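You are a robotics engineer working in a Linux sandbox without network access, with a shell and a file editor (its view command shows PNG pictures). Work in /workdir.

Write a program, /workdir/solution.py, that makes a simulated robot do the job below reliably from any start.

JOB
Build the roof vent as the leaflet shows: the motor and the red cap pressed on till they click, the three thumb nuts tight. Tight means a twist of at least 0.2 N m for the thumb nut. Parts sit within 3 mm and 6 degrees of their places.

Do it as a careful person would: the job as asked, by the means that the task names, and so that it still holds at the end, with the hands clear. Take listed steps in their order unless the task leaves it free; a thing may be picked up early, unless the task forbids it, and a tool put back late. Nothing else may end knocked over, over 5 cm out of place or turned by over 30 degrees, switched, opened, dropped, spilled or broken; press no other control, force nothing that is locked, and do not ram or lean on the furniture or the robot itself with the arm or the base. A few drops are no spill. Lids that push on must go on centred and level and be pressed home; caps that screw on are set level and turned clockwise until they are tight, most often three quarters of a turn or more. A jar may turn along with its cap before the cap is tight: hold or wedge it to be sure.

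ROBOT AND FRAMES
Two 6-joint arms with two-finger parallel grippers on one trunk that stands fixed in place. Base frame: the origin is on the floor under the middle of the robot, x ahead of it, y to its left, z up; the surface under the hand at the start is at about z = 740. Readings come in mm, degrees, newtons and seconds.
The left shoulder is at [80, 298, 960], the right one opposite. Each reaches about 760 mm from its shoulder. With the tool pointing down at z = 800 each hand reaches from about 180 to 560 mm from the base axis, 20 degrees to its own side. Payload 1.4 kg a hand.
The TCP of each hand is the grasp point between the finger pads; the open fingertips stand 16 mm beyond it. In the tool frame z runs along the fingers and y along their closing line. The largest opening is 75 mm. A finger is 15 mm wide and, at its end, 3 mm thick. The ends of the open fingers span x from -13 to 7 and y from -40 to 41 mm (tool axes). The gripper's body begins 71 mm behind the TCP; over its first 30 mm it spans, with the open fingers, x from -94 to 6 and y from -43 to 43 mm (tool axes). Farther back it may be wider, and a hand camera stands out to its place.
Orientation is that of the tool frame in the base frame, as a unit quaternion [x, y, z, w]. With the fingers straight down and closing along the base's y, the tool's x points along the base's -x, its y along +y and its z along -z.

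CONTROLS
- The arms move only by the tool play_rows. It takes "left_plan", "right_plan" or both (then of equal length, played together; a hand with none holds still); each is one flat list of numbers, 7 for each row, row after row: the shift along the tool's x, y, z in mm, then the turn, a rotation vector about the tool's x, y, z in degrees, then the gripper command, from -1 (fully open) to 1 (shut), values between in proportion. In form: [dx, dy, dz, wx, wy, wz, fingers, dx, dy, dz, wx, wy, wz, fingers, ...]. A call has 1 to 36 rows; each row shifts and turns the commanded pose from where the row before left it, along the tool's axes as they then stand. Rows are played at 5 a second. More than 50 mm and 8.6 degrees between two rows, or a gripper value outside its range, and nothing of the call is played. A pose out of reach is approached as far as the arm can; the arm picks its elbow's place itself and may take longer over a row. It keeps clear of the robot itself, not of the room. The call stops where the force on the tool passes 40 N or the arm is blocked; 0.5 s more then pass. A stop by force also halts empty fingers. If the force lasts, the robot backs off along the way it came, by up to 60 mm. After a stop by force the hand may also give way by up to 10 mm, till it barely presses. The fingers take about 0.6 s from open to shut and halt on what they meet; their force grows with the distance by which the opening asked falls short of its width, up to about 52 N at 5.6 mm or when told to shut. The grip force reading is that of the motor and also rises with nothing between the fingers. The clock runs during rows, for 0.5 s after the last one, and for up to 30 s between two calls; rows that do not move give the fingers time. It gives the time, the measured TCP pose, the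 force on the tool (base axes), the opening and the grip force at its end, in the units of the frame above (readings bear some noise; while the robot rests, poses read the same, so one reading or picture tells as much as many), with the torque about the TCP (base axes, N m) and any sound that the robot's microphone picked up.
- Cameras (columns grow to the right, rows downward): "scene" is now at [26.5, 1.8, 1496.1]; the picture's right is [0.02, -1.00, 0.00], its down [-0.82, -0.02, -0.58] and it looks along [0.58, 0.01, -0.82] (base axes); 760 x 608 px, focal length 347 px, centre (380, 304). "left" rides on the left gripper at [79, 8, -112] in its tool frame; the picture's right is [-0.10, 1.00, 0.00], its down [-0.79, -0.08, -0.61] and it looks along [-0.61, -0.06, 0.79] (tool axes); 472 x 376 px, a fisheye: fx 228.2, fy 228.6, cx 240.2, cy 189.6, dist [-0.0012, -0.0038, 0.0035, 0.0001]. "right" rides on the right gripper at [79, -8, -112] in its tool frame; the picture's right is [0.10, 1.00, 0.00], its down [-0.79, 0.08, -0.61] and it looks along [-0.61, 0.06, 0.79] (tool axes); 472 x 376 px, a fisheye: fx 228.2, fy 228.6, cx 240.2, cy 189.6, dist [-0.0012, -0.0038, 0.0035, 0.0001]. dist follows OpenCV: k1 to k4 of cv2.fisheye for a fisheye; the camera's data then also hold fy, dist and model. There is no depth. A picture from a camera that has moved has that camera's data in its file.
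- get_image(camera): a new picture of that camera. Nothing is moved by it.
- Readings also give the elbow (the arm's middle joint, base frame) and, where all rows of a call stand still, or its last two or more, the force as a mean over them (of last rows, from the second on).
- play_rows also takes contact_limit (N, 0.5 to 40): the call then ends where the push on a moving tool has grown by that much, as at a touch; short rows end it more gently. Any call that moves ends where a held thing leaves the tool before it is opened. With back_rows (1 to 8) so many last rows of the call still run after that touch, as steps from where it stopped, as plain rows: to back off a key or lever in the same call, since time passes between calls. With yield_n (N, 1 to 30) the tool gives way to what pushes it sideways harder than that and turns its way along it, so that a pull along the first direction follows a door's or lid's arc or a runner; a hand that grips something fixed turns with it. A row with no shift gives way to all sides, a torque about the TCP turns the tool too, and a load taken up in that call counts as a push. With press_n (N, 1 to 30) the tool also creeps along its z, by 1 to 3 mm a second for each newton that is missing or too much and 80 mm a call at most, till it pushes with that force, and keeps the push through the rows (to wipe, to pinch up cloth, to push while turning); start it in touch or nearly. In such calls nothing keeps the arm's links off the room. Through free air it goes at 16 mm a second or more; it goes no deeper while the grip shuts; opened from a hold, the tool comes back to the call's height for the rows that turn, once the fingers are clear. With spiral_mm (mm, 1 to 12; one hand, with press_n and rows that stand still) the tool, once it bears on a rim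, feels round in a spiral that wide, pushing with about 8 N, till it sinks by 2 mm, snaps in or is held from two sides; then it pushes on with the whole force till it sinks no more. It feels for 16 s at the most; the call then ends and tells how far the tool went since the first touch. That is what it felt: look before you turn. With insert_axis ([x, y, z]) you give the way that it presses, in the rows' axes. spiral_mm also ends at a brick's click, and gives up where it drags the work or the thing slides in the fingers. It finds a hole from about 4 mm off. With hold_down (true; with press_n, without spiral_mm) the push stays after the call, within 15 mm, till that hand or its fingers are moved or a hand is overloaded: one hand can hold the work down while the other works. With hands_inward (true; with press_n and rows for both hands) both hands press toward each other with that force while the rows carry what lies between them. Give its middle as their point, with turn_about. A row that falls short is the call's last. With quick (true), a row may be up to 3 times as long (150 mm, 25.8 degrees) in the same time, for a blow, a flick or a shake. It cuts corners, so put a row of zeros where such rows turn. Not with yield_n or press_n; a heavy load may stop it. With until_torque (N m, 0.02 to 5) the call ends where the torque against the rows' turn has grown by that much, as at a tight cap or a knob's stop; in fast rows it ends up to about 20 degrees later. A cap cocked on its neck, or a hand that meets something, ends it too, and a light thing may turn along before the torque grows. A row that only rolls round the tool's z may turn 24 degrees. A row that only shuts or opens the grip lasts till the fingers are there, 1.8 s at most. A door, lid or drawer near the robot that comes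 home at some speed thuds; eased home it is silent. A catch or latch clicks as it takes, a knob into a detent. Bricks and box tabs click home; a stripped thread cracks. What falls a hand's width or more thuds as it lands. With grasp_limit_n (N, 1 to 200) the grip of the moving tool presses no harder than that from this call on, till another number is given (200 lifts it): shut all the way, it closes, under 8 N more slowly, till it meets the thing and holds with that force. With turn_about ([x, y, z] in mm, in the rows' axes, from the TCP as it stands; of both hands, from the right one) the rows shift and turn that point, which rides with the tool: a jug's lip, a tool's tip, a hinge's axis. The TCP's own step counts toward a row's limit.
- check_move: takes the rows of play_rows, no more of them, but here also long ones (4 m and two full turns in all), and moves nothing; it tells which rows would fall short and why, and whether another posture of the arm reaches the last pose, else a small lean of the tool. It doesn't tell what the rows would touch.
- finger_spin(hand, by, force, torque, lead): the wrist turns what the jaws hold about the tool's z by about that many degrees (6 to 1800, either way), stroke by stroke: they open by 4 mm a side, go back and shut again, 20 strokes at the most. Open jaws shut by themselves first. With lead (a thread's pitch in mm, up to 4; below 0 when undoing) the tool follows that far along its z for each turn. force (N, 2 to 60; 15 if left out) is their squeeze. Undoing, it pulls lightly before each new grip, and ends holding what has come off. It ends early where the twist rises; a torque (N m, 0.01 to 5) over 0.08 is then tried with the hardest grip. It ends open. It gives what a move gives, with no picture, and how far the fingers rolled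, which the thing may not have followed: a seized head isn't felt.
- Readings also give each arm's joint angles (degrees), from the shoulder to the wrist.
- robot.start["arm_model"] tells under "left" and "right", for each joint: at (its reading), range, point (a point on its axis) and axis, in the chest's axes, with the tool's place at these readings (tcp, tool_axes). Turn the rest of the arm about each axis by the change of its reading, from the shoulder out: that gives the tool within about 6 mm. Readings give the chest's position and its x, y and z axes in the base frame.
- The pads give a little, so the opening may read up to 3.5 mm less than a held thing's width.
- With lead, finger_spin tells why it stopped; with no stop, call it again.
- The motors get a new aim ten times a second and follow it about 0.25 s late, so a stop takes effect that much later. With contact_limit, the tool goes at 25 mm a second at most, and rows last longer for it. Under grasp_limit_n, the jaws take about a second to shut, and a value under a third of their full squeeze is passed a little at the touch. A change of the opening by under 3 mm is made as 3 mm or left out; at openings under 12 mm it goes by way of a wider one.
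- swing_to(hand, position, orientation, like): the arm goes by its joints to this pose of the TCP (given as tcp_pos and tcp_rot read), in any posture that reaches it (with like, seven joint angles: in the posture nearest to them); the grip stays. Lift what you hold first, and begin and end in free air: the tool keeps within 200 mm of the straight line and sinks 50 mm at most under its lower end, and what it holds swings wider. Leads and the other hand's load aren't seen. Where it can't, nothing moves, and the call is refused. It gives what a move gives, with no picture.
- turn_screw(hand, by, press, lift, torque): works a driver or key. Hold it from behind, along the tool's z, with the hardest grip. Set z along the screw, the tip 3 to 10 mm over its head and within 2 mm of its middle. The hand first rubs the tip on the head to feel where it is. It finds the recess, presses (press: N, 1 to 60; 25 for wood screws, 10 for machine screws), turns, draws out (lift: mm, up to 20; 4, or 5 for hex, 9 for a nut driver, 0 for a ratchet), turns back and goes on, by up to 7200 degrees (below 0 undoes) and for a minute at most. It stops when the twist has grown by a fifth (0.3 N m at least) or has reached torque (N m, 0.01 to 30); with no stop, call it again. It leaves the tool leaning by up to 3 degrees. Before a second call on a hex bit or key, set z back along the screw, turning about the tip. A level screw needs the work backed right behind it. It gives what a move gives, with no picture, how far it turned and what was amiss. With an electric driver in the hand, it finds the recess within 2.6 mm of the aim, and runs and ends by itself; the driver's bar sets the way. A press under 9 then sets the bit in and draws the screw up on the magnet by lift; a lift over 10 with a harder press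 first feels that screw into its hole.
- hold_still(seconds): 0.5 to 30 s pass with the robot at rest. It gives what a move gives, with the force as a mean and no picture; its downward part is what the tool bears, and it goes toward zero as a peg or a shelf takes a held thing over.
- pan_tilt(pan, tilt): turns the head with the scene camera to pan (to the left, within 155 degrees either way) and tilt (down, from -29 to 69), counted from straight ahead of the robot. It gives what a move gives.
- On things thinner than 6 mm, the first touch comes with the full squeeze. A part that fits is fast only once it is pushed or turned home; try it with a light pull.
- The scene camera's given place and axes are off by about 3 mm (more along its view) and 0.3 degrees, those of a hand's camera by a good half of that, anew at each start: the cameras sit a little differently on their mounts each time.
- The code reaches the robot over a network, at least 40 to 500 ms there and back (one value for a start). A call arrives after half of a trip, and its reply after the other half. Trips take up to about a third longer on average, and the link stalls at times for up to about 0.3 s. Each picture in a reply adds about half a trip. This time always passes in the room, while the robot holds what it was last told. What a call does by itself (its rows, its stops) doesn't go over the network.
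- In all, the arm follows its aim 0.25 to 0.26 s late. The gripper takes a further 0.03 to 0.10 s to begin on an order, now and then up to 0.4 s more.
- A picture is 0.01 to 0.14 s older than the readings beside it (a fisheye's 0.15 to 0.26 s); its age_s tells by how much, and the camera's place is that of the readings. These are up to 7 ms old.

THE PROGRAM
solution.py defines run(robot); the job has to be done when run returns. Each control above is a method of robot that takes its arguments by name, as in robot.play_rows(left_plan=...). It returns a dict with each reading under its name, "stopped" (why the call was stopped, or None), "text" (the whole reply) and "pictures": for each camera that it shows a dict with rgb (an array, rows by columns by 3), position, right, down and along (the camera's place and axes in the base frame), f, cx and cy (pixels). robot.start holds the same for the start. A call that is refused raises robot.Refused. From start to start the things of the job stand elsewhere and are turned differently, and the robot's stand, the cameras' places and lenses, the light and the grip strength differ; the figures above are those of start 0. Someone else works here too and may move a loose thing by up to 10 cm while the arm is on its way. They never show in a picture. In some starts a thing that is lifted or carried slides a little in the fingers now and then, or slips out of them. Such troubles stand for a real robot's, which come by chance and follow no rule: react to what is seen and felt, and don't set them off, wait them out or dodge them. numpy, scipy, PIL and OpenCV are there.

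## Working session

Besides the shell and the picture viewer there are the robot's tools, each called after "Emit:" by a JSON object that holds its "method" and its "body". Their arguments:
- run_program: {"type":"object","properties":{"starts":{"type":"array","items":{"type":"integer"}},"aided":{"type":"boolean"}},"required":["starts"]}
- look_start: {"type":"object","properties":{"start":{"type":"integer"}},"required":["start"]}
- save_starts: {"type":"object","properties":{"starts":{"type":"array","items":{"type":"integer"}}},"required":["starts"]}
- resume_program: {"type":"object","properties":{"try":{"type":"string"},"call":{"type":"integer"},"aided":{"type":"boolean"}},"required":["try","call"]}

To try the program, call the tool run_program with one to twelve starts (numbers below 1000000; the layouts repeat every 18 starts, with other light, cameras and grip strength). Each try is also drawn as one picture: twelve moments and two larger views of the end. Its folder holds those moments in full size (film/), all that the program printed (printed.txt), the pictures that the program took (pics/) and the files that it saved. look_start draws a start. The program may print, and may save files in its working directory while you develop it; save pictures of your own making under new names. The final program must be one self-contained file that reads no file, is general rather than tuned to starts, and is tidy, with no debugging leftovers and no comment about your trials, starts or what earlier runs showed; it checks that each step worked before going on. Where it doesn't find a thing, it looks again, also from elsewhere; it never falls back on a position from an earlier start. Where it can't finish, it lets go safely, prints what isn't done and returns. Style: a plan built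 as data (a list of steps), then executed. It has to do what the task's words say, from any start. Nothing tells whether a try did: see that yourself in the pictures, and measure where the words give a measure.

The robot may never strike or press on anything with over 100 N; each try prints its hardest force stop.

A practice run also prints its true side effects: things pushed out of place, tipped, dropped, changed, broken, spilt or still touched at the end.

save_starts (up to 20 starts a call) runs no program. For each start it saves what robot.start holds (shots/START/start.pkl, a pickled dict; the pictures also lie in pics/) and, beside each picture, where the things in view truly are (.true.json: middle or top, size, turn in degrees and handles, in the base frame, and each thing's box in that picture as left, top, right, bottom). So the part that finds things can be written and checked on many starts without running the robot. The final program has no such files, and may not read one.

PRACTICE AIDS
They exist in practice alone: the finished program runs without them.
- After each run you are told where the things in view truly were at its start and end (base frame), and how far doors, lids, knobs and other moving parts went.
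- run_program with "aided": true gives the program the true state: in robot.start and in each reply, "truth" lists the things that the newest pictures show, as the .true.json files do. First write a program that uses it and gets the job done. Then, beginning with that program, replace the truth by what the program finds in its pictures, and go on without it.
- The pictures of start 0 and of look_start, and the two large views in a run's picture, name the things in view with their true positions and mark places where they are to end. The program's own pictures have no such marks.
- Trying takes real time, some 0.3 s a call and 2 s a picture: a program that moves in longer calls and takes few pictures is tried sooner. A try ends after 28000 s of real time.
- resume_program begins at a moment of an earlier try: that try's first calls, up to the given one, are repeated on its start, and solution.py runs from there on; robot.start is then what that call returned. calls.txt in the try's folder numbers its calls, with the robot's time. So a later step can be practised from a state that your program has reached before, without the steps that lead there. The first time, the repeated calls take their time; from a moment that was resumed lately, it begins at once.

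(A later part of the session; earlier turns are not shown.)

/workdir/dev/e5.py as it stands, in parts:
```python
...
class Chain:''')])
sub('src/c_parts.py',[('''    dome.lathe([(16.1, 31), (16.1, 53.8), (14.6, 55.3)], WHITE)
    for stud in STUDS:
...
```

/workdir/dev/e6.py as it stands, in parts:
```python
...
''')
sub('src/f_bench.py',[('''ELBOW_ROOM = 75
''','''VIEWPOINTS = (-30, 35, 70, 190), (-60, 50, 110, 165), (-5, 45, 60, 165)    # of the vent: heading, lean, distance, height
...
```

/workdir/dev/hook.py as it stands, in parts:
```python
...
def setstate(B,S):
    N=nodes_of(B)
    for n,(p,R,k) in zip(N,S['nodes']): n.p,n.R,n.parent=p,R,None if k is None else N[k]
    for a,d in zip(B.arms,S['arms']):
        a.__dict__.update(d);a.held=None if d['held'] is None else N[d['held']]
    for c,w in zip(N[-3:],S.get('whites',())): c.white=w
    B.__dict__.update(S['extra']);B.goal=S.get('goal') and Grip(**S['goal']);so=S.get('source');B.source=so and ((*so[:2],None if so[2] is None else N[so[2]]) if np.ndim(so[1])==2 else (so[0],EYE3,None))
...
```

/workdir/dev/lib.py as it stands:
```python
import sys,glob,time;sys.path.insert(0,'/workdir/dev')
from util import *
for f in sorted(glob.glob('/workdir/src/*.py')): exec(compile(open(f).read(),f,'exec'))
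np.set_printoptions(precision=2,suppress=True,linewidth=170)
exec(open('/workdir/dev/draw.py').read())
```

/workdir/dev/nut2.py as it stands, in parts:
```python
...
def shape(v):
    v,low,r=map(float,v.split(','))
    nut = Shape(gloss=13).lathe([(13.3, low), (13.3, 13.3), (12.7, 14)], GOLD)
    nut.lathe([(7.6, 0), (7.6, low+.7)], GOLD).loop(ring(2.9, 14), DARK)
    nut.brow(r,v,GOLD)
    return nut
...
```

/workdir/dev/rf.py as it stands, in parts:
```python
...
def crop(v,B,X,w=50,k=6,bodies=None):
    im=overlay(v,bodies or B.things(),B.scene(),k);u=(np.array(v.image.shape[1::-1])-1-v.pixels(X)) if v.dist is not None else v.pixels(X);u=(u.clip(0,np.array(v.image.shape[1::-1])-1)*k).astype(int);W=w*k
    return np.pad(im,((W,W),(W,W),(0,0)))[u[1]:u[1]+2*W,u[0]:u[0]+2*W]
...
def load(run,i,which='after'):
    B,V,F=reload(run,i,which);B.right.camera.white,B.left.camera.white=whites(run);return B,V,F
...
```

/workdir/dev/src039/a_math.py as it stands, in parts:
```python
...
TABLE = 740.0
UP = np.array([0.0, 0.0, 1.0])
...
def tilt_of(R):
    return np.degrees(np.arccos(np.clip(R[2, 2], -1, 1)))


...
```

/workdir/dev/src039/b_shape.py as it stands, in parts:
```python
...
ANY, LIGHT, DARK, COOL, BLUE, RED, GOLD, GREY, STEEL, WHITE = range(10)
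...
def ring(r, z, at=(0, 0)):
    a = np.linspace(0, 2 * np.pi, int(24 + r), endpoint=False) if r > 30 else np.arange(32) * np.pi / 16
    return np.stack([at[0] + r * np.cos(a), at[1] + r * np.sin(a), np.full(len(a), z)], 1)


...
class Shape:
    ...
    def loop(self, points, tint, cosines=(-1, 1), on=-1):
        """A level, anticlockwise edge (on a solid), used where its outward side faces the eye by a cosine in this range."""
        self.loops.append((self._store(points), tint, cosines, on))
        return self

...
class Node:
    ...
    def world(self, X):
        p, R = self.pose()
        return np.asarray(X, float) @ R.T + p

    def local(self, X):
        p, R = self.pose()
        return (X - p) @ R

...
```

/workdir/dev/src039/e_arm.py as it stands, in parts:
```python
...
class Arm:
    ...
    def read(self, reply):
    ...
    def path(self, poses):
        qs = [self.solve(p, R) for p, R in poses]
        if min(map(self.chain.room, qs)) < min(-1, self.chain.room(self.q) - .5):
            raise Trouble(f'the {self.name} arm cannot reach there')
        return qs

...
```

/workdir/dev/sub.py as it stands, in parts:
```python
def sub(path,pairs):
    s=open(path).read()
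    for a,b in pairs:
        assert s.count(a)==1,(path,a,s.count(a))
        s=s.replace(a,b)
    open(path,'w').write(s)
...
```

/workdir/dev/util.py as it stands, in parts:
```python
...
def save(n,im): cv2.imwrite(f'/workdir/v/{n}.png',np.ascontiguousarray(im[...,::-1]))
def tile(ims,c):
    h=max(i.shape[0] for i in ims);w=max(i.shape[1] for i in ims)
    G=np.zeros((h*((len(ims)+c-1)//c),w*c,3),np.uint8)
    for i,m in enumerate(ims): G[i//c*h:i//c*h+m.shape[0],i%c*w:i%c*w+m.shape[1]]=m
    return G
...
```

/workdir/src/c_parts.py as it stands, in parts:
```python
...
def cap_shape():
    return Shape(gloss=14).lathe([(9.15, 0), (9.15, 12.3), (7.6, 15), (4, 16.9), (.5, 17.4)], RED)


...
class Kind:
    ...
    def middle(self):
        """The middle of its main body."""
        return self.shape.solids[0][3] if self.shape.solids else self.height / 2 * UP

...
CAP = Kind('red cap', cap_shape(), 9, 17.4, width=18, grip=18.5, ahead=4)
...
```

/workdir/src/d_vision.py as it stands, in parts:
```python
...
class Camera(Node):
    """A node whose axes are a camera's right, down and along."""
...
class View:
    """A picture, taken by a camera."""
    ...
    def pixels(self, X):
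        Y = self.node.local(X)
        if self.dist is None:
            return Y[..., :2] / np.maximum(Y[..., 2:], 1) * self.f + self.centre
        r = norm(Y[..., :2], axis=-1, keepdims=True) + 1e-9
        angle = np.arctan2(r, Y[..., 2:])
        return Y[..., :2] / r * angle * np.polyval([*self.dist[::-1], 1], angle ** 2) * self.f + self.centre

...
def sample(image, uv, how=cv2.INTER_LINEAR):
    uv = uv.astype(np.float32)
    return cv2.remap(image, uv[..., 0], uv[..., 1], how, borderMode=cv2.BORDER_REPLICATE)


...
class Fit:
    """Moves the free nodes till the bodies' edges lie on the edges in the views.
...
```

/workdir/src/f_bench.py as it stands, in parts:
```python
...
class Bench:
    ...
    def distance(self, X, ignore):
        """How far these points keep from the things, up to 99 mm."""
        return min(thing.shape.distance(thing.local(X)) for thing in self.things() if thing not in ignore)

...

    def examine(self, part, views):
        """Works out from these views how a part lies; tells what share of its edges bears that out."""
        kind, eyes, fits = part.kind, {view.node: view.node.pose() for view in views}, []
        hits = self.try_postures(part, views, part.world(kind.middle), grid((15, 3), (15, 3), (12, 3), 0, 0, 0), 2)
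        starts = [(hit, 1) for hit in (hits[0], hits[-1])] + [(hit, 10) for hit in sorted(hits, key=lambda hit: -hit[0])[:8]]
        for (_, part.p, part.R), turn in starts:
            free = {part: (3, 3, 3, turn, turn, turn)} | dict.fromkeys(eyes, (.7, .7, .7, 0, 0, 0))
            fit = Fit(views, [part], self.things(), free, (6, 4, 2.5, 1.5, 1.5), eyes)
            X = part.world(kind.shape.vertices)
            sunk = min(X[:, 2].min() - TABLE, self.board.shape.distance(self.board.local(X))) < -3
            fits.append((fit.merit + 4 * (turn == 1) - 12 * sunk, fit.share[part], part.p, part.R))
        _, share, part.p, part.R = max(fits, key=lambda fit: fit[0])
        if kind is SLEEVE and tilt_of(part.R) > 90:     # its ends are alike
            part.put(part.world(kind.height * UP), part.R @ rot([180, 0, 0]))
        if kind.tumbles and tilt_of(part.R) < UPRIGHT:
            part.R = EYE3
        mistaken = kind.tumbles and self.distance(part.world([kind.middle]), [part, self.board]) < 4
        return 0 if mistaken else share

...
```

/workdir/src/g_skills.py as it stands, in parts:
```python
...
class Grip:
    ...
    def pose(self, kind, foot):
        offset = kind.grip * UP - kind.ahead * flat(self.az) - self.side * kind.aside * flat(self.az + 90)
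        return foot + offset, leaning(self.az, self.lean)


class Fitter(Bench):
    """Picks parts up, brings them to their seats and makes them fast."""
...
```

```bash
cd /workdir && export OMP_NUM_THREADS=1 OPENBLAS_NUM_THREADS=1 && cat dev/ye.py | head -40; cat src/d_vision.py | sed -n 1,135p; sed -n 1,100p src/b_shape.py
```

```text
exec(open('/workdir/dev/ya.py').read().split("if __name__=='__main__' and")[0])
k=int(sys.argv[1])
for j,(tag,B,part,V,T) in enumerate(c for c in ys() if c[0] in('223/y0104','224/y0041','226/y0042','222/y0139','229/y0308','227/y0158')):
    if j%2!=k: continue
    t=time.time();part.attach(None);oe=B.examine;S=[];B.examine=lambda *a:(S.append(oe(*a)),S[-1])[1];r=B.comb(part,V);out=''
    if r:
        for A in B.arms:
            o=B.choose_turnover(A,part);out+=f' {A.name[0]}:{o[0]:.0f}'
            if len(o)>1:
                pose=part.pose();A.hand.put(*o[1:3]);part.attach(A.hand);A.held=part
                try: p,R=B.choose_landing(A,o[3]);out+=f' land {p.round()} az{facing(R):.0f}'
                except Trouble as e: out+=str(e)
                A.held=None;part.put(*pose,B.vent)
    print(tag,part.kind.name,T['tilt'],r,round(S[0],2),(part.world(UP*part.kind.height/2)-T['centre']).round(),round(tilt_of(part.pose()[1])),out,f'{time.time()-t:.0f}s',flush=True)
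# ---------------------------------------------------------------- pictures

class Camera(Node):
    """A node whose axes are a camera's right, down and along."""
    white = np.ones(3, np.float32)      # its colour cast


class View:
    """A picture, taken by a camera."""

    def __init__(self, data, node):
        self.node, self.image, self.maps = node, np.asarray(data['rgb'], np.float32), {}
        self.f = np.array([data['f'], data.get('fy', data['f'])])
        self.centre = np.array([data['cx'], data['cy']]) - .5
        self.dist = np.array(data['dist']) if data.get('model') == 'fisheye' else None
        self.image = self.image * (190 / np.percentile(self.image, 90))

    def balance(self, X):
        """Learns the camera's colour cast from points that are mostly white."""
        colour = np.median(sample(self.image, self.pixels(X)[None])[0], axis=0)
        self.node.white, self.maps = colour / colour.mean(), {}

    def pixels(self, X):
        Y = self.node.local(X)
        if self.dist is None:
            return Y[..., :2] / np.maximum(Y[..., 2:], 1) * self.f + self.centre
        r = norm(Y[..., :2], axis=-1, keepdims=True) + 1e-9
        angle = np.arctan2(r, Y[..., 2:])
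        return Y[..., :2] / r * angle * np.polyval([*self.dist[::-1], 1], angle ** 2) * self.f + self.centre

    def shows(self, uv):
        inside = ((uv > 4) & (uv < np.array(self.image.shape[1::-1]) - 5)).all(-1)
        return inside if self.dist is None else inside & (norm(uv - self.centre, axis=-1) < 240)

    def normals(self, X, tangents):
        uv = self.pixels(X)
        t = unit(self.pixels(X + .1 * tangents) - uv)
        return uv, np.stack([-t[..., 1], t[..., 0]], -1)

    def samples(self, body, scene, spacing=3.0):
        """The body's edge samples that nothing in the scene hides."""
        eye = self.node.pose()[0]
        samples = body.shape.edges(body.local(eye), spacing / self.f[0])
        X = body.world(body.shape.points(samples)[0])
        held = body.parent is not None and body.parent.kind is None
        seen = self.shows(self.pixels(X)) & ~(held & (samples[:, 4] == GROUND))
        for other in scene:
            if seen.any():
                own = samples[seen, 4] if other is body else np.full(seen.sum(), -1)
                grow = 1.5 if other.kind is None and other is not body else -.4
                seen[seen] = ~other.shape.hides(other.local(X[seen]), other.local(eye), own, grow)
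        return samples[seen]

    def paint(self, tint, blur):
        """A map of how like a paint the picture is, from 0 to 1."""
        if (tint, blur) not in self.maps:
            r, g, b = np.moveaxis(cv2.GaussianBlur(self.image, (0, 0), .6) / self.node.white + 8, 2, 0)
            features = np.log(r / g), np.log(g / b), np.log((r + g + b) / 3)
            within = [np.minimum(x - low, high - x) / soft for x, (low, high), soft in zip(features, PAINTS[tint], (.06, .08, .25))]
            self.maps[tint, blur] = cv2.GaussianBlur((.5 + np.min(within, 0)).clip(0, 1), (0, 0), .7 * blur)
        return self.maps[tint, blur]

    def slopes(self, blur):
        """Maps of how the blurred picture's colours change from column to column, and from row to row."""
        if blur not in self.maps:
            soft = cv2.GaussianBlur(self.image, (0, 0), blur)
            self.maps[blur] = [270 * blur * slope / (soft.sum(2, keepdims=True) + 60) for slope in np.gradient(soft, axis=(1, 0))]
        return self.maps[blur]

    def edge_offsets(self, uv, normals, tints, reach):
        """How far along its normal each sample's edge lies, and how strong it is (0: none found)."""
        s = np.arange(-np.ceil(reach) - 1.5, np.ceil(reach) + 1.6, .5)
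        lines, along = uv[:, None] + normals[:, None] * s[:, None], normals[:, None, ::-1] * [1, -1]
        strip = sum(sample(self.image, lines + k * along, cv2.INTER_CUBIC) for k in (-1, 0, 1)) / 3
        slope, s = (strip[:, :-4] - strip[:, 4:]) / 2, s[3:-3]
        g, fitting = np.zeros(slope.shape[:2]), np.ones((len(uv), len(s)))
        for tint in np.unique(tints):
            pick = tints == tint
            g[pick] = contrast(slope[pick], tint)
            if tint in PAINTS:
                fitting[pick] = sample(self.paint(tint, .5), lines[pick, :-6]) > .3
        before, here, after = g[:, :-2], g[:, 1:-1], g[:, 2:]
        score = np.where((here >= before) & (here > after), here, 0) * fitting * np.exp(-.7 * (s / reach) ** 2)
        at = np.arange(len(uv)), score.argmax(1)
        bend = np.minimum(before[at] - 2 * here[at] + after[at], -1e-6)
        return s[at[1]] + .25 * (before[at] - after[at]) / bend, np.where(score[at] > 2, here[at], 0)

    def edge_scores(self, X, tangents, tints, blur):
        """How well the picture bears out each of many guesses (first axis) of a set of edges: -1 to 1."""
        uv, normals = self.normals(X, tangents)
        slope = -sum(sample(slopes, uv) * normals[..., k, None] for k, slopes in enumerate(self.slopes(blur)))
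        score = np.zeros(uv.shape[:2])
        for tint in np.unique(tints):
            pick = tints == tint
            edge = np.tanh((contrast(slope[:, pick], tint) - 4 * (tint == ANY)) / 14)
            if tint in PAINTS:
                inside, outside = (sample(self.paint(tint, blur), uv[:, pick] + k * blur * normals[:, pick]) for k in (-1.2, 1.2))
                edge = .5 * inside * edge + .7 * (inside - outside)
            score[:, pick] = edge
        return (score * self.shows(uv)).mean(1)


def contrast(slope, tint):
    return slope @ CONTRASTS[tint] if tint in CONTRASTS else np.sqrt((slope ** 2).mean(-1))


def sample(image, uv, how=cv2.INTER_LINEAR):
    uv = uv.astype(np.float32)
    return cv2.remap(image, uv[..., 0], uv[..., 1], how, borderMode=cv2.BORDER_REPLICATE)


def gather(view, bodies, scene, spacing):
    """Places, tangents and tints of the bodies' visible edge samples, in the base frame."""
    found = []
    for body in bodies:
        samples = view.samples(body, scene, spacing)
        X, tangents = body.shape.points(samples)
        found.append((body.world(X), tangents @ body.pose()[1].T, samples[:, 3].astype(int)))
    return [np.concatenate(column) for column in zip(*found)]


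def sweep(view, bodies, scene, pivot, guesses, blur, spacing=6.0):
    """Scores guesses (shift, rotation vector about pivot) of where the bodies are, all moved as one."""
    X, tangents, tints = gather(view, bodies, scene, spacing)
    if len(X) < 6:
        return np.zeros(len(guesses))
    scores = []
    for part in np.array_split(guesses, 1 + len(guesses) * len(X) // 150000):
        turns = Rotation.from_rotvec(part[:, 3:], degrees=True).as_matrix().transpose(0, 2, 1)
        scores.append(view.edge_scores((X - pivot) @ turns + pivot + part[:, None, :3], tangents @ turns, tints, blur))
    return np.concatenate(scores)


def grid(*ranges):
    """All combinations of values, each range given as (half width, step), or 0."""
# ---------------------------------------------------------------- shapes and the things that have them

# How an edge shows. For some, the inside exceeds the outside in a mix of red, green and blue;
# for others, the inside has a paint: ranges of redness, yellowness and lightness (see View.paint).
ANY, LIGHT, DARK, COOL, BLUE, RED, GOLD, GREY, STEEL, WHITE = range(10)
CONTRASTS = {LIGHT: (.33, .33, .33), DARK: (-.33, -.33, -.33), COOL: (-1.2, 0, 1.2)}
PAINTS = {BLUE: ((-9, -.08), (-9, -.15), (2.8, 9)), RED: ((.6, 9), (-9, 9), (3, 9)), GOLD: ((0, .8), (.52, 9), (3.3, 9)),
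          GREY: ((-.1, .19), (-.1, .26), (3.35, 4.8)), STEEL: ((-.1, .15), (-.15, .21), (0, 9)),
          WHITE: ((-.07, .08), (-.09, .12), (4.6, 9))}
GROUND = -2     # an edge on the ground shows only while its thing stands


def ring(r, z, at=(0, 0)):
    a = np.linspace(0, 2 * np.pi, int(24 + r), endpoint=False) if r > 30 else np.arange(32) * np.pi / 16
    return np.stack([at[0] + r * np.cos(a), at[1] + r * np.sin(a), np.full(len(a), z)], 1)


def box(xs, ys, zs):
    return np.array(list(itertools.product(xs, ys, zs)), float)


class Shape:
    """Convex solids and thin tubes, with the edges that they show."""

    def __init__(self, gloss=np.inf):
        self.vertices = np.zeros((0, 3))
        self.solids, self.tubes, self.loops, self.walls, self.brows = [], [], [], [], []
        self.gloss = gloss      # over this height it mirrors the room when seen from the side

    def _store(self, points):
        self.vertices = np.vstack([self.vertices, points])
        return np.arange(len(self.vertices) - len(points), len(self.vertices))

    def solid(self, points, tint=None):
        """A convex solid; with a tint, its outline counts as an edge."""
        planes = np.unique(ConvexHull(points).equations.round(4), axis=0)
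        middle = (points.min(0) + points.max(0)) / 2
        self.solids.append((self._store(points), tint, planes, middle, norm(points - middle, axis=1).max()))
        return self

    def lathe(self, profile, tint=None, at=(0, 0)):
        return self.solid(np.vstack([ring(r, z, at) for r, z in profile]), tint)

    def tube(self, r, low, high):
        self.tubes.append((r, low, high))
        return self

    def flanks(self, r, low, high, tint):
        """The two upright edges of a cylinder's outline."""
        self.walls.append((self._store(ring(r, low)), self._store(ring(r, high)), tint))
        return self

    def loop(self, points, tint, cosines=(-1, 1), on=-1):
        """A level, anticlockwise edge (on a solid), used where its outward side faces the eye by a cosine in this range."""
        self.loops.append((self._store(points), tint, cosines, on))
        return self

    def brow(self, r, z, tint):
        """The near upper edge of a cylinder's wall; from the side, it stands in for a top that mirrors the room."""
        self.brows.append((self._store(ring(r, z)), tint))
        return self

    def edges(self, eye, step):
        """Samples on the edges seen from eye, a step apart in angle: vertex, next vertex, share of the way, tint, solid."""
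        v, runs = self.vertices, []
        for k, (index, tint, _, middle, _) in enumerate(self.solids):
            if tint is not None:
                view = unit(middle - eye)
                across = unit(np.cross(view, [.1, .2, 1]))
                d = (v[index] - eye) @ np.array([across, np.cross(view, across), view]).T
                hull = index[cv2.convexHull((1e3 * d[:, :2] / np.maximum(d[:, 2:], 1)).astype(np.float32),
                                            clockwise=True, returnPoints=False)[:, 0]]
                a, b = hull, np.roll(hull, -1)
                keep = (np.minimum(v[a, 2], v[b, 2]) < self.gloss) | (view[2] < -.3)
                runs.append((a[keep], b[keep], tint, k))
        for index, tint, (low, high), on in self.loops:
            a, b = index, np.roll(index, -1)
            cosine = (unit(np.cross(v[b] - v[a], UP)) * unit((eye - (v[a] + v[b]) / 2) * [1, 1, 0])).sum(1)
            keep = (cosine >= low - 1e-6) & (cosine <= high + 1e-6)
            edge_on = keep.all() and np.ptp(unit(v[a] - eye)[:, 2]) < 1.3 * step
            if keep.any() and not edge_on:
                runs.append((a[keep], b[keep], tint, on) if eye[2] > v[a[0], 2] else (b[keep], a[keep], tint, on))
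        for index, tint in self.brows:
            near = unit(v[index] * [1, 1, 0]) @ unit((eye - v[index]).mean(0) * [1, 1, 0]) > .35
            if unit(v[index].mean(0) - eye)[2] >= -.3:
                runs.append((np.roll(index, -1)[near], index[near], tint, 0))
        for low, high, tint in self.walls:
            sines = np.cross(unit((v[low] - eye) * [1, 1, 0]), unit(eye))[:, 2]
            right, left = [sines.argmin()], [sines.argmax()]
            runs += [(low[right], high[right], tint, -1), (high[left], low[left], tint, -1)]
        out = [np.zeros((0, 5))]
        for a, b, tint, k in runs:
            ends = np.r_[0, np.cumsum(norm(unit(v[a] - eye) - unit(v[b] - eye), axis=1))]
            count = int(np.clip(ends[-1] / step, 8, 160))
            at = np.interp((np.arange(count) + .5) / count * ends[-1], ends, np.arange(len(ends)))
            i = np.minimum(at.astype(int), len(a) - 1)
            out.append(np.c_[a[i], b[i], at - i, np.full(count, tint), np.full(count, k)])
        return np.vstack(out)

    def points(self, samples):
```

```bash
cd /workdir && sed -n 146,218p src/d_vision.py; grep -l "EXAMINE cap" runs/*/debug.txt | while read f; do grep "EXAMINE cap" $f | sed "s|^|$(basename $(dirname $f)) |" | sed -E 's/ +/ /g' | cut -c1-150; done
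```

```text
class Fit:
    """Moves the free nodes till the bodies' edges lie on the edges in the views.

    free maps each node to the spread expected of its shift and turn, in its parent's axes:
    six standard deviations (0: fixed) or a matrix whose columns are the ways it may be off.
    Afterwards, share[body] tells what part of the body's visible edge was borne out, merit
    rates the whole fit, and spread[node] is the covariance of the node's shift and turn.
    """

    def __init__(self, views, bodies, scene, free, reaches=(4, 2.5, 1.5, 1.5), origins=None):
        self.ways = {node: np.diag(s)[:, np.array(s) > 0] if np.ndim(s) == 1 else s for node, s in free.items()}
        self.origins = {node: (node.p, node.R) for node in free} | (origins or {})
        x = np.concatenate([np.linalg.lstsq(ways, np.r_[node.p - self.origins[node][0], rotvec(node.R @ self.origins[node][1].T)],
                                            rcond=None)[0] for node, ways in self.ways.items()])
        for reach in reaches:
            self.matches = [m for view in views for body in bodies if (m := self.match(view, body, scene, reach))]
            x = self.solve(x, max(.35, reach / 4))
        self.poses = {node: (node.p, node.R) for node in free}
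        self.tally(bodies)

    @staticmethod
    def match(view, body, scene, reach):
        samples = view.samples(body, scene)
        if not len(samples):
            return None
        X, tangents = body.shape.points(samples)
        uv, normals = view.normals(body.world(X), tangents @ body.pose()[1].T)
        offsets, strength = view.edge_offsets(uv, normals, samples[:, 3].astype(int), reach)
        return view, body, X, uv + normals * offsets[:, None], normals, strength / (strength + 4), samples

    def place(self, x):
        for node, ways in self.ways.items():
            change, x = ways @ x[:ways.shape[1]], x[ways.shape[1]:]
            node.p, node.R = self.origins[node][0] + change[:3], rot(change[3:]) @ self.origins[node][1]

    def misses(self, x=None):
        if x is not None:
            self.place(x)
        return [((view.pixels(body.world(X)) - uv) * normals).sum(1) for view, body, X, uv, normals, *_ in self.matches]

    def solve(self, x, scale):
        """One robust step. Each body may look a little fatter or thinner in each view, as blur makes it."""
        self.covariance = np.eye(len(x))
        if self.matches:
            r = np.concatenate(self.misses(x))
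            J = np.stack([np.concatenate(self.misses(x + 1e-3 * e)) - r for e in np.eye(len(x))], 1) / 1e-3
            J = np.hstack([J, .3 * np.repeat(np.eye(len(self.matches)), [len(m[2]) for m in self.matches], 0)])
            trust = np.concatenate([m[5] for m in self.matches]) / 3
            y = start = np.r_[x, np.zeros(len(self.matches))]
            for _ in range(6):
                miss = r + J @ (y - start)
                w = trust / (scale ** 2 + miss ** 2)
                covariance = np.linalg.inv(J.T @ (J * w[:, None]) + np.eye(len(y)))
                y = y - covariance @ (J.T @ (w * miss) + y)
            x, self.covariance = y[:len(x)], covariance[:len(x), :len(x)]
        self.place(x)
        return x

    def tally(self, bodies):
        hits, self.merit = {body: [] for body in bodies}, 0
        for (view, body, X, _, _, strength, _), miss in zip(self.matches, self.misses()):
            scale = view.f[0] / norm(view.node.local(body.world(X)), axis=1)
            hit = (abs(miss) < (.8 * scale).clip(.8, 1.2)) & (strength > 0)
            hits[body].extend(hit)
            self.merit += min(len(hit), 40) * (hit.mean() - .35)
        self.count = {body: len(h) for body, h in hits.items()}
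        self.share = {body: np.sum(h) / max(len(h), 6) for body, h in hits.items()}
        covariance, self.spread = self.covariance, {}
        for node, ways in self.ways.items():
            n = ways.shape[1]
            self.spread[node], covariance = ways @ covariance[:n, :n] @ ways.T, covariance[n:, n:]


034_start180 [316] EXAMINE cap True v 3 at [415. 337. 761.] tilt 0 err [4.3 1.7 0.4] true tilt 0 4s
034_start181 [177] EXAMINE cap True v 3 at [487. 236. 761.] tilt 0 err [-4.6 -1.8 -0.1] true tilt 0 4s
034_start182 [130] EXAMINE cap True v 3 at [493. 249. 761.] tilt 0 err [ 7.3 -2.9 -0.2] true tilt 0 4s
034_start183 [128] EXAMINE cap True v 3 at [427. 476. 750.] tilt 91 err [-5.4 0.4 0.7] true tilt 90 4s
034_start183 [144] EXAMINE cap True v 3 at [349. 151. 748.] tilt 86 err [-4.8 -0.6 -0.8] true tilt 90 4s
034_start183 [173] EXAMINE cap True v 3 at [354. -46. 749.] tilt 0 err [-4.5 0. -0.4] true tilt 0 4s
034_start184 [117] EXAMINE cap True v 3 at [402. 335. 761.] tilt 0 err [ 2.9 -0.7 0.4] true tilt 0 4s
034_start185 [123] EXAMINE cap True v 3 at [356. 279. 760.] tilt 0 err [-2.5 -1.9 -0.9] true tilt 0 4s
034_start185 [152] EXAMINE cap True v 3 at [356. 279. 760.] tilt 0 err [-2.7 -2. -1.1] true tilt 0 4s
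041_start272 [130] EXAMINE cap 0.0 v 3 at [530. 151. 737.] tilt 180 err [ 13. 57. -64.] true tilt 0 3s
041_start272 [142] EXAMINE cap 0.9 v 4 at [516. 98. 800.] tilt 0 err [-1.2 3.6 -0.6] true tilt 0 3s
041_start272 [159] EXAMINE cap 0.98 v 3 at [350. 148. 749.] tilt 0 err [-2.1 3.6 -0.4] true tilt 0 3s
041_start276 [119] EXAMINE cap 0.96 v 3 at [433. 84. 751.] tilt 55 err [ 0.2 -3.9 2.4] true tilt 129 3s
041_start276 [137] EXAMINE cap 0.96 v 3 at [349. 144. 751.] tilt 0 err [ 4.6 -4.6 2.4] true tilt 179 4s
```

```bash
cd /workdir && export OMP_NUM_THREADS=1 OPENBLAS_NUM_THREADS=1 && cat > dev/zg.py <<'E'
exec(open('/workdir/dev/rf.py').read())
def xload(f):
    D=pickle.load(open(f,'rb'));B=Fitter(Stub);setstate(B,D['state']);V=[]
    for p,R,w,im,ff,c,d in D['views']:
        cam=Camera(None,p,R);cam.white=w;v=View(dict(rgb=im,f=1,cx=0,cy=0),cam);v.f,v.centre,v.dist=ff,c,d;V.append(v)
    return B,B.parts[D['name']],V,D['truth']
if __name__=='__main__':
  ims=[]
  for f in ('041_start276/x0119','041_start276/x0137','041_start272/x0159','034_start183/x0144'):
    try: B,m,V,T=xload(f'/workdir/runs/{f}.pkl')
    except Exception as e: print(f,e);continue
    s=B.examine(m,V);print(f,s,tilt_of(m.R),T[0]['tilt'])
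    for v in V[:3]:
        ims.append(crop(v,B,m.world(m.kind.middle),26,6,[m]))
        u=v.pixels(m.world(m.kind.middle)).astype(int);im=np.pad(v.image.clip(0,255).astype(np.uint8),((26,26),(26,26),(0,0)))[u[1]:u[1]+52,u[0]:u[0]+52][::-1,::-1]
        ims.append(cv2.resize(np.ascontiguousarray(im),(312,312),interpolation=cv2.INTER_CUBIC))
  save('a',tile(ims,6))
E
python3 dev/zg.py
```

```text
041_start276/x0119 0.9759036144578314 52.902914792436825 129
041_start276/x0137 0.978021978021978 0.0 179
041_start272/x0159 1.0 0.0 0
034_start183/x0144 1.0 83.45926083378598 90
```

View /workdir/v/a.png

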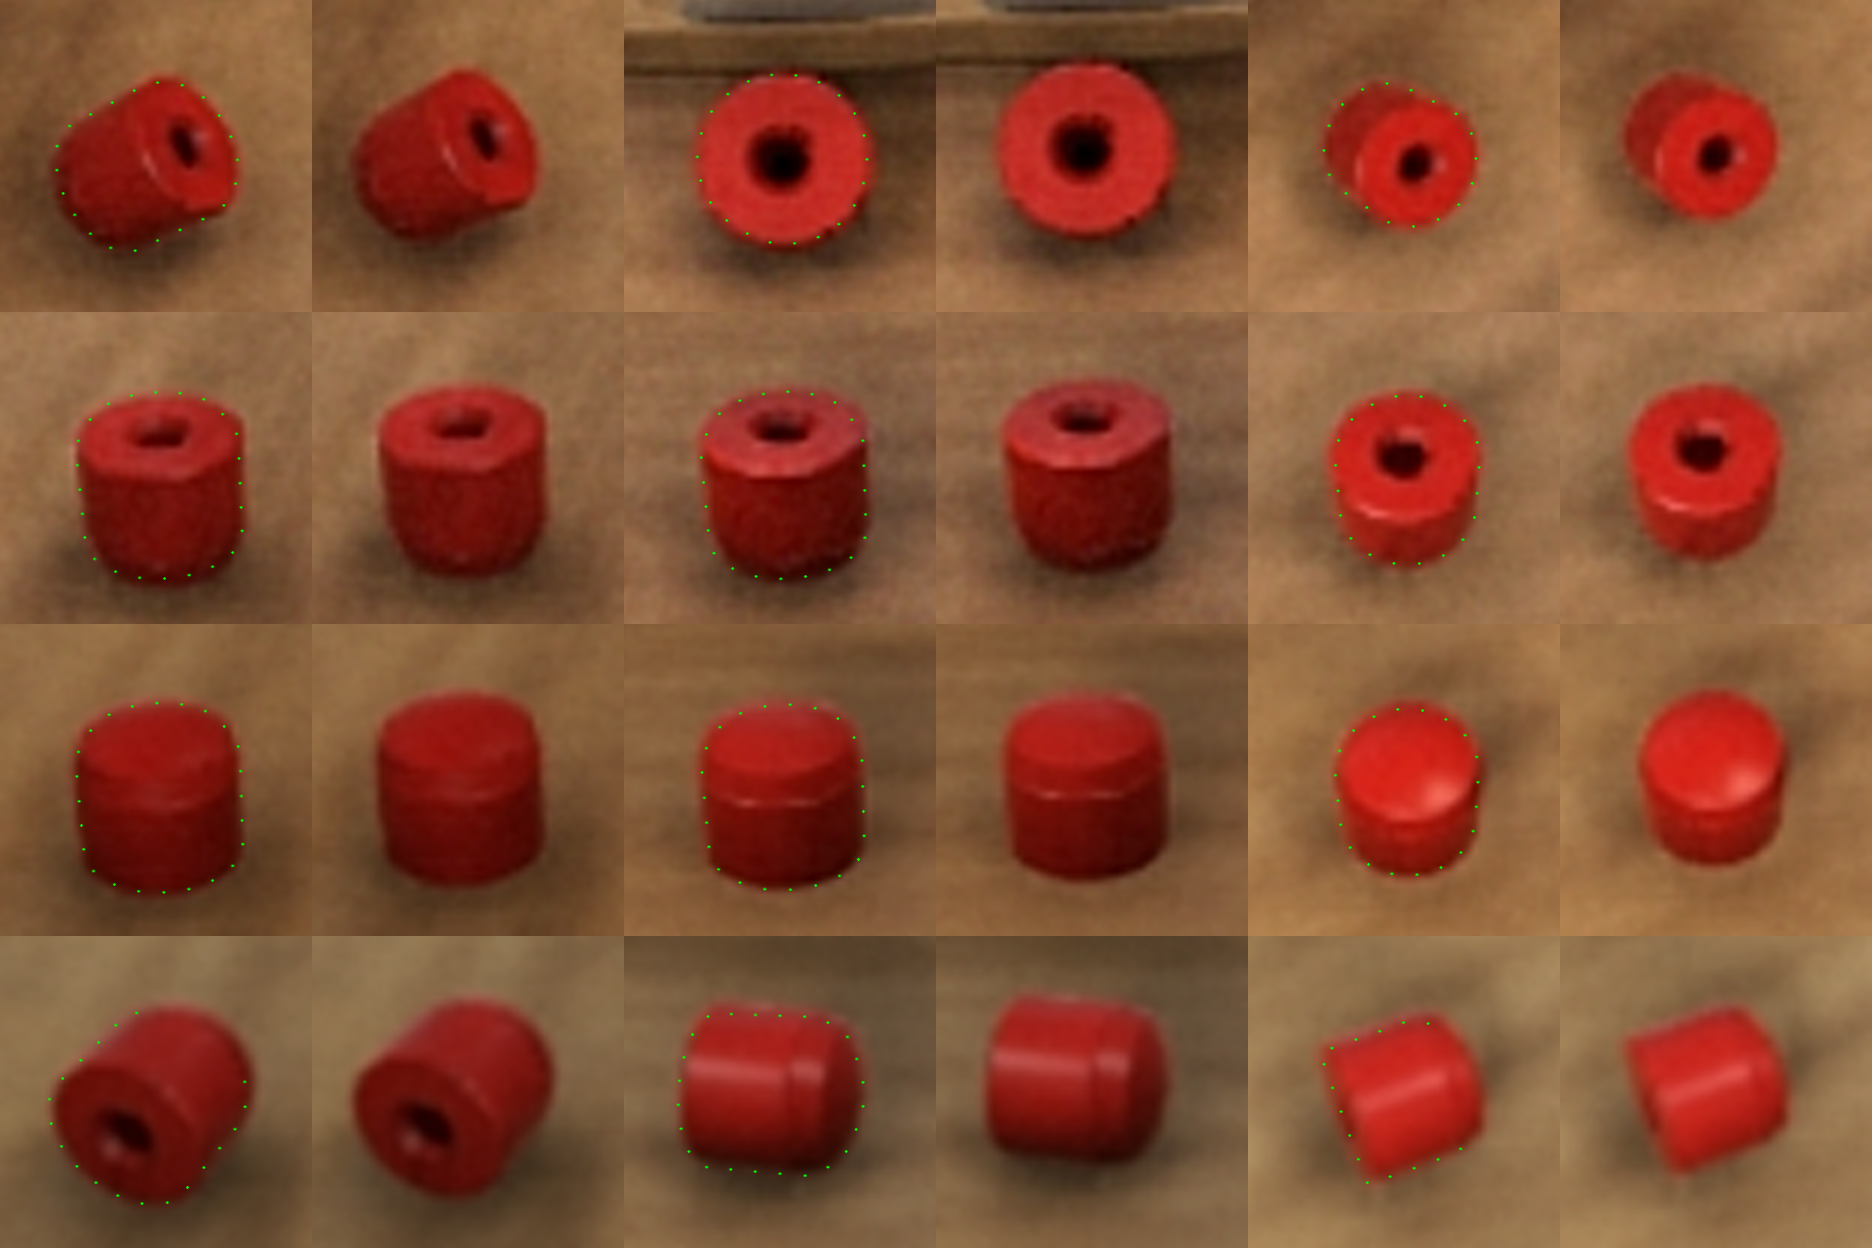

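```bash
cd /workdir && export OMP_NUM_THREADS=1 OPENBLAS_NUM_THREADS=1 && python3 - <<'E'
import sys;sys.path.insert(0,'dev')
from sub import sub
sub('src/c_parts.py',[("(4, 16.9), (.5, 17.4)], RED)","(4, 16.9), (.5, 17.4)], RED).loop(ring(2.8, 0), DARK)")])
sub('src/f_bench.py',[("""        mistaken = kind.tumbles and self.distance(part.world([kind.middle]), [part, self.board]) < 4
""","""        middle = part.world([kind.middle])
        mistaken = kind.tumbles and min(self.distance(middle, [part, self.board]), middle[0, 2] - TABLE + 2) < 4
""")])
E
cat > dev/zh.py <<'E'
exec(open('/workdir/dev/zg.py').read().split("if __name__")[0])
for f in sorted(glob.glob('/workdir/runs/0[34]*/x*.pkl')):
    try:
        D=pickle.load(open(f,'rb'))
        if D['name']!='cap' and '270/x0109' not in f: continue
        B,m,V,T=xload(f)
    except Exception as e: print(f,e);continue
    s=B.examine(m,V);print(f[14:],round(s,2),round(tilt_of(m.R)),T and T[0]['tilt'],T and (m.world(m.kind.height/2*UP)-T[0]['centre']).round(1),flush=True)
E
python3 dev/zh.py; bash dev/lg.sh 041_start270 | grep "EXAMINE\|RECOVER\|INSPECT" | cut -c1-150;  bash dev/lg.sh 041_start275 | grep "EXAMINE\|RECOVER\|INSPECT" | cut -c1-150; ls runs/041_start270/x*
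```

```text
034_start180/x0316.pkl 1.0 0 0 [4.  1.7 0.6]
034_start181/x0177.pkl 0.99 0 0 [-5.1 -1.6  0.3]
034_start182/x0130.pkl 0.99 0 0 [ 6.8 -2.7  0.2]
034_start183/x0128.pkl 1.0 92 90 [-5.6  0.7  0.7]
034_start183/x0144.pkl 0.94 87 90 [-4.4 -0.9 -0.9]
034_start183/x0173.pkl 0.97 0 0 [-4.6 -0.1 -0.2]
034_start184/x0117.pkl 0.99 0 0 [ 2.6 -0.9  0.8]
034_start185/x0123.pkl 0.99 0 0 [-3.1 -1.7 -0.4]
034_start185/x0152.pkl 1.0 0 0 [-3.8 -1.7 -0.6]
041_start270/x0109.pkl 0 88 90 [-104.9 -176.9  -65.7]
041_start272/x0130.pkl 0 180 0 [ 13.  57. -64.]
041_start272/x0142.pkl 0.9 0 0 [-1.3  3.6 -0.4]
041_start272/x0159.pkl 1.0 0 0 [-2.1  3.7 -0.2]
041_start276/x0119.pkl 0.98 53 129 [ 0.4 -3.8  2.3]
041_start276/x0137.pkl 0.98 0 179 [ 4.5 -4.5  2.5]
[52] INSPECT screen True [1.7 56.1] seat 55 TRUE [577 0 80] y-115 t0 f56
[66] RECOVER sleeve 0 Lost('dropped') ['carry_out', 'install', 'dropper']
[81] INSPECT sleeve 0 False [1.1 55.3] seat 55 TRUE [651 36 62] y-6 t90 f53
[91] EXAMINE sleeve 0.2 v 3 at [550 -130 760] tilt 85 err [-100.5 -166.3 -41.9] true tilt 90 5s
[100] EXAMINE sleeve 0 v 3 at [571 -135 752] tilt 71 err [-80.5 -171.4 -50.3] true tilt 90 6s
[109] EXAMINE sleeve 0.7 v 3 at [547 -141 734] tilt 87 err [-103.8 -177.2 -68] true tilt 90 4s
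[109] RECOVER sleeve 0 Trouble('no hand gets at the fallen sleeve') ['carry_out', 'install', 'fetch', 'stand_up']
[123] INSPECT sleeve 0 False [2 55.7] seat 55 TRUE [651 36 62] y-6 t90 f53
[132] EXAMINE sleeve 0 v 3 at [533 -144 737] tilt 82 err [-117.6 -180.4 -64.9] true tilt 90 5s
[141] EXAMINE sleeve 0 v 3 at [564 -139 741] tilt 88 err [-87 -174.6 -61.2] true tilt 90 5s
[152] EXAMINE sleeve 0 v 3 at [532 -145 738] tilt 84 err [-118.6 -180.8 -64.1] true tilt 90 6s
[163] EXAMINE sleeve 0.0 v 0 at [813 -389 735] tilt 0 err [162 -425 -67.3] true tilt 90 0s
[174] EXAMINE sleeve 0 v 4 at [484 -9 784] tilt 68 err [-166.5 -45.2 -17.6] true tilt 90 7s
[174] RECOVER sleeve 0 Lost('the sleeve is nowhere to be seen') ['carry_out', 'counted', 'recover', 'search', 'find']
[187] INSPECT sleeve 0 False [2.3 55] seat 55 TRUE [651 36 62] y-6 t90 f53
[197] EXAMINE sleeve 0 v 3 at [534 -144 737] tilt 88 err [-116.9 -180.3 -65.3] true tilt 90 6s
[207] EXAMINE sleeve 0 v 3 at [568 -139 740] tilt 89 err [-82.5 -174.7 -62.2] true tilt 90 6s
[223] EXAMINE sleeve 0.21 v 3 at [591 206 750] tilt 72 err [103.7 -38.1 -26.6] true tilt 0 4s
[235] EXAMINE sleeve 0 v 4 at [529 -23 820] tilt 0 err [-122 -58.8 17.5] true tilt 90 6s
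[52] INSPECT screen True [0.3 55.7] seat 55 TRUE [579 0 80] y-112 t0 f56
[66] RECOVER sleeve 2 Lost('dropped') ['carry_out', 'install', 'dropper']
[81] INSPECT sleeve 2 False [0.5 57.4] seat 55 TRUE [400 40 6] y32 t90 f-3
[92] EXAMINE sleeve 0.63 v 3 at [405 40 746] tilt 90 err [5.5 0.1 -0.1] true tilt 90 6s
[112] EXAMINE sleeve 0.49 v 3 at [350 401 746] tilt 89 err [5.3 1 0.3] true tilt 90 5s
[112] RECOVER sleeve 2 Lost('the sleeve has rolled away') ['carry_out', 'install', 'fetch', 'stand_up']
[121] EXAMINE sleeve 0 v 3 at [470 222 775] tilt 0 err [6.9 0.9 -1.5] true tilt 0 6s
[132] EXAMINE sleeve 0.54 v 3 at [351 401 747] tilt 90 err [5.8 0.7 0.6] true tilt 90 6s
[158] EXAMINE sleeve 0.8 v 3 at [347 389 764] tilt 0 err [7.1 1 -1] true tilt 180 5s
[185] INSPECT sleeve 2 True [1.6 55] seat 55 TRUE [540 -67 81] y28 t180 f56
runs/041_start270/x0091.pkl
runs/041_start270/x0100.pkl
runs/041_start270/x0109.pkl
runs/041_start270/x0132.pkl
runs/041_start270/x0141.pkl
runs/041_start270/x0152.pkl
runs/041_start270/x0163.pkl
runs/041_start270/x0174.pkl
runs/041_start270/x0197.pkl
runs/041_start270/x0207.pkl
runs/041_start270/x0223.pkl
runs/041_start270/x0235.pkl
```

```bash
cd /workdir && export OMP_NUM_THREADS=1 OPENBLAS_NUM_THREADS=1 && cat > dev/zi.py <<'E'
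exec(open('/workdir/dev/zg.py').read().split("if __name__")[0])
o=Fit.__init__
def init(s,views,bodies,scene,free,*a):
    m=bodies[0];t0=tilt_of(m.R);o(s,views,bodies,scene,free,*a);print('  ',round(t0),round(tilt_of(m.R)),round(s.merit,1),round(s.share[m],2),s.count[m],m.world(m.kind.shape.vertices)[:,2].min().round(1))
Fit.__init__=init
for f in ('041_start276/x0119','041_start276/x0137'):
    B,m,V,T=xload(f'/workdir/runs/{f}.pkl');print(f);B.examine(m,V)
E
python3 dev/zi.py; sed -n 100,147p src/b_shape.py
```

```text
041_start276/x0119
   0 0 19.9 0.58 86 742.5
   180 180 13.8 0.54 72 738.7
   54 54 51.0 0.96 83 739.0
   144 126 48.1 1.0 74 739.5
   126 125 48.1 1.0 74 739.5
   54 57 48.0 0.93 83 739.4
   72 60 48.0 0.93 83 739.6
   144 127 49.4 1.0 76 739.3
   108 125 47.4 1.0 73 739.6
   36 53 52.0 0.98 83 738.8
041_start276/x0137
   0 0 57.2 0.98 91 742.8
   180 180 50.7 1.0 78 739.4
   18 2 55.2 0.96 91 742.4
   0 1 54.2 0.95 91 742.6
   162 178 50.7 1.0 78 739.4
   180 179 50.7 1.0 78 739.3
   162 179 50.7 1.0 78 739.3
   18 1 53.8 0.93 92 742.7
   18 4 53.2 0.93 91 742.1
   90 94 24.3 0.65 82 738.1
    def points(self, samples):
        """Places and tangents of edge samples."""
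        a, b = self.vertices[samples[:, 0].astype(int)], self.vertices[samples[:, 1].astype(int)]
        return a + (b - a) * samples[:, 2:3], unit(b - a)

    def hides(self, X, eye, own, grow):
        """Which points X it hides from eye; own names the solid that each point is the outline of."""
        d = eye - X
        hidden = np.zeros(len(X), bool)
        for k, (_, _, planes, middle, radius) in enumerate(self.solids):
            near = np.flatnonzero((norm(np.cross(middle - X, unit(d)), axis=1) < radius + 2) & (own != k) & ~hidden)
            if len(near):
                gap = X[near] @ planes[:, :3].T + planes[:, 3] - grow
                rate = d[near] @ planes[:, :3].T + 1e-9
                enter = np.where(rate < 0, -gap / rate, 0).max(1).clip(0)
                hidden[near] = enter < np.where(rate > 0, -gap / rate, 1).min(1).clip(None, 1)
        for r, low, high in self.tubes:
            a, b = (d[:, :2] ** 2).sum(1), (X[:, :2] * d[:, :2]).sum(1)
            disc = b * b - a * ((X[:, :2] ** 2).sum(1) - r * r)
            for sign in (-1, 1):
                t = (-b + sign * np.sqrt(disc.clip(0))) / a
                z = X[:, 2] + t * d[:, 2]
                hidden |= (disc > 0) & (t * norm(d, axis=1) > 6) & (t < 1) & (z > low) & (z < high)
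        return hidden

    def cloud(self, spacing):
        """Points all over its solids' faces."""
        out = []
        for index, *_ in self.solids:
            for corners in self.vertices[index][ConvexHull(self.vertices[index]).simplices]:
                n = int(norm(corners - np.roll(corners, 1, 0), axis=1).max() / spacing) + 1
                out.extend(np.array([i, j, n - i - j]) / n @ corners for i in range(n + 1) for j in range(n + 1 - i))
        out = np.array(out)
        return out[np.unique((out / spacing * 1.5).round(), axis=0, return_index=True)[1]]

    def distance(self, X):
        """Least distance of the points X from it, or a little less; negative inside."""
        best = 99.0
        for _, _, planes, middle, radius in self.solids:
            near = X[norm(X - middle, axis=1) < radius + 25]
            if len(near):
                best = min(best, (near @ planes[:, :3].T + planes[:, 3]).max(1).min())
        for r, low, high in self.tubes:
            best = min(best, np.max([abs(norm(X[:, :2], axis=1) - r) - 1.5, X[:, 2] - high, low - X[:, 2]], 0).min())
        return best


class Node:
```

```bash
cd /workdir && export OMP_NUM_THREADS=1 OPENBLAS_NUM_THREADS=1 && python3 - <<'E'
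import sys;sys.path.insert(0,'dev')
from sub import sub
sub('src/c_parts.py',[("(4, 16.9), (.5, 17.4)], RED).loop(ring(2.8, 0), DARK)","(4, 16.9), (.5, 17.4)], RED)")])
sub('src/f_bench.py',[("""    def examine(self, part, views):
""","""    @staticmethod
    def bore_shows(cap, views):
        \"\"\"Whether the cap's foot shows its dark hole; by its outline, it is much the same either way up.\"\"\"
        X = cap.world([ring(.7, 0), ring(6, 0)])
        shades = [np.median(sample(view.image.sum(2), view.pixels(X)), axis=1)
                  for view in views if cap.local(view.node.pose()[0])[2] < -30]
        return any(hole < .6 * rim for hole, rim in shades)

    def examine(self, part, views):
"""),("""            fits.append((fit.merit + 4 * (turn == 1) - 12 * sunk, fit.share[part], part.p, part.R))
""","""            bore = kind is CAP and self.bore_shows(part, views)
            fits.append((fit.merit + 4 * (turn == 1) + 12 * bore - 12 * sunk, fit.share[part], part.p, part.R))
""")])
E
python3 dev/zh.py
cat > dev/zj.py <<'E'
exec(open('/workdir/dev/zg.py').read().split("if __name__")[0])
B,m,V,T=xload('/workdir/runs/041_start270/x0174.pkl');ims=[]
c=np.array(T[0]['centre'])
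for v in V:
    u=v.pixels(c).astype(int);im=np.pad(v.image.clip(0,255).astype(np.uint8),((80,80),(80,80),(0,0)))[u[1]:u[1]+160,u[0]:u[0]+160][::-1,::-1]
    ims.append(cv2.resize(np.ascontiguousarray(im),(480,480),interpolation=cv2.INTER_CUBIC))
save('a',tile(ims,4))
E
python3 dev/zj.py
```

```text
034_start180/x0316.pkl 1.0 0 0 [4.  1.7 0.6]
034_start181/x0177.pkl 0.99 0 0 [-5.1 -1.6  0.3]
034_start182/x0130.pkl 0.99 0 0 [ 6.8 -2.7  0.2]
034_start183/x0128.pkl 0.99 89 90 [-5.5  0.7  0.6]
034_start183/x0144.pkl 0.99 87 90 [-4.4 -0.8 -0.9]
034_start183/x0173.pkl 0.97 0 0 [-4.6 -0.1 -0.2]
034_start184/x0117.pkl 0.99 0 0 [ 2.6 -0.9  0.8]
034_start185/x0123.pkl 0.99 0 0 [-3.1 -1.7 -0.4]
034_start185/x0152.pkl 1.0 0 0 [-3.8 -1.7 -0.6]
041_start270/x0109.pkl 0 88 90 [-104.9 -176.9  -65.7]
041_start272/x0130.pkl 0 180 0 [ 13.  57. -64.]
041_start272/x0142.pkl 0.9 0 0 [-1.3  3.6 -0.4]
041_start272/x0159.pkl 1.0 0 0 [-2.1  3.7 -0.2]
041_start276/x0119.pkl 1.0 127 129 [ 3.6 -3.7  0.2]
041_start276/x0137.pkl 1.0 180 179 [ 4.2 -4.4 -0.9]
```

View /workdir/v/a.png

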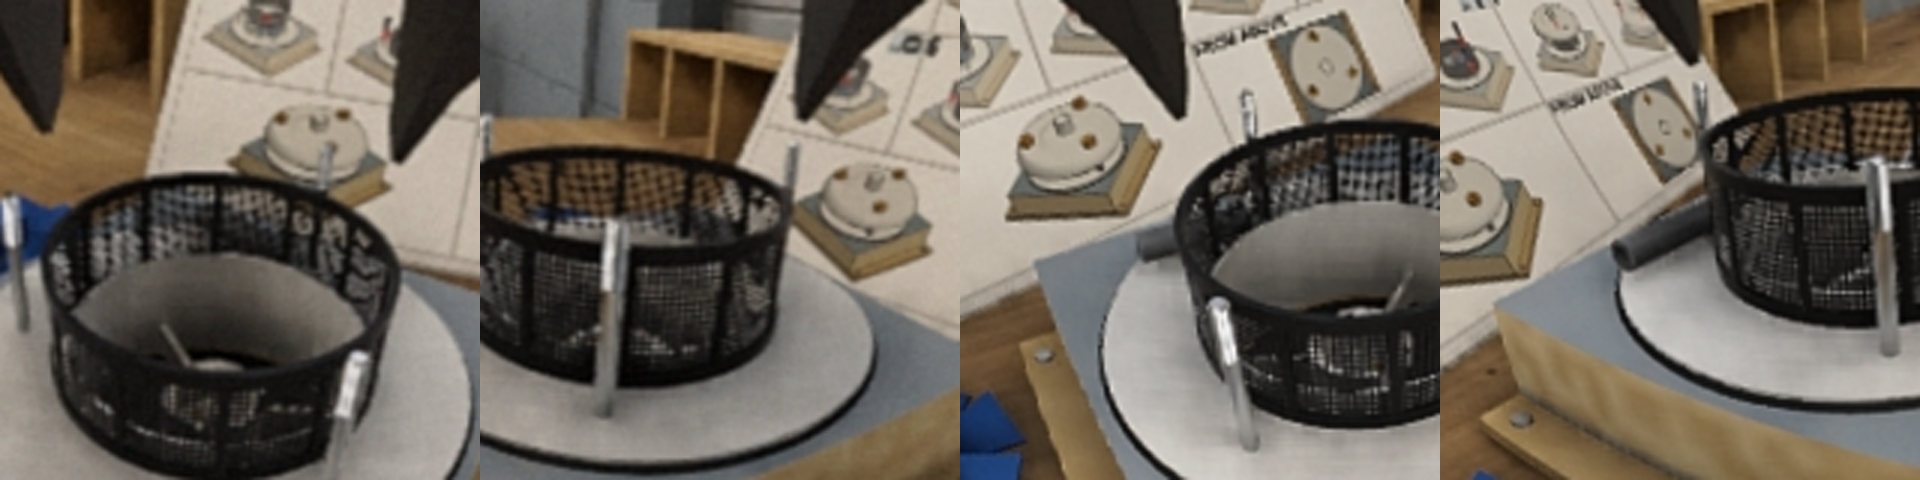

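```bash
cd /workdir && cat src/*.py > solution.py && python3 -m py_compile solution.py && (python3 -m pyflakes solution.py 2>&1 | head -5); grep -n "open(\|pickle\|dbg\|truth\|imwrite\|import " solution.py; grep -n "print(" solution.py; awk 'length>135' solution.py | wc -l; wc -l solution.py; mkdir -p dev/src042 && cp src/*.py dev/src042/
```

```text
python3.13: No module named pyflakes
7:import contextlib
8:import itertools
9:from dataclasses import dataclass
11:import cv2
12:import numpy as np
13:from scipy.ndimage import gaussian_filter1d
14:from scipy.spatial import ConvexHull, cKDTree
15:from scipy.spatial.transform import Rotation
763:        """How much farther the arm could stretch from a pose, by its readings and in truth."""
1824:        print(f'{step.part}: held against', *[f'{twist:.2f}' for twist in twists[-4:]], 'N m')
1859:                    print(f'{step.part}: {mishap}; trying again')
1913:        print('The roof vent is built.')
1915:        print(f'Stopped: {trouble}. Not done: {", ".join(step.part for step in plan)}.')
0
1916 solution.py
```

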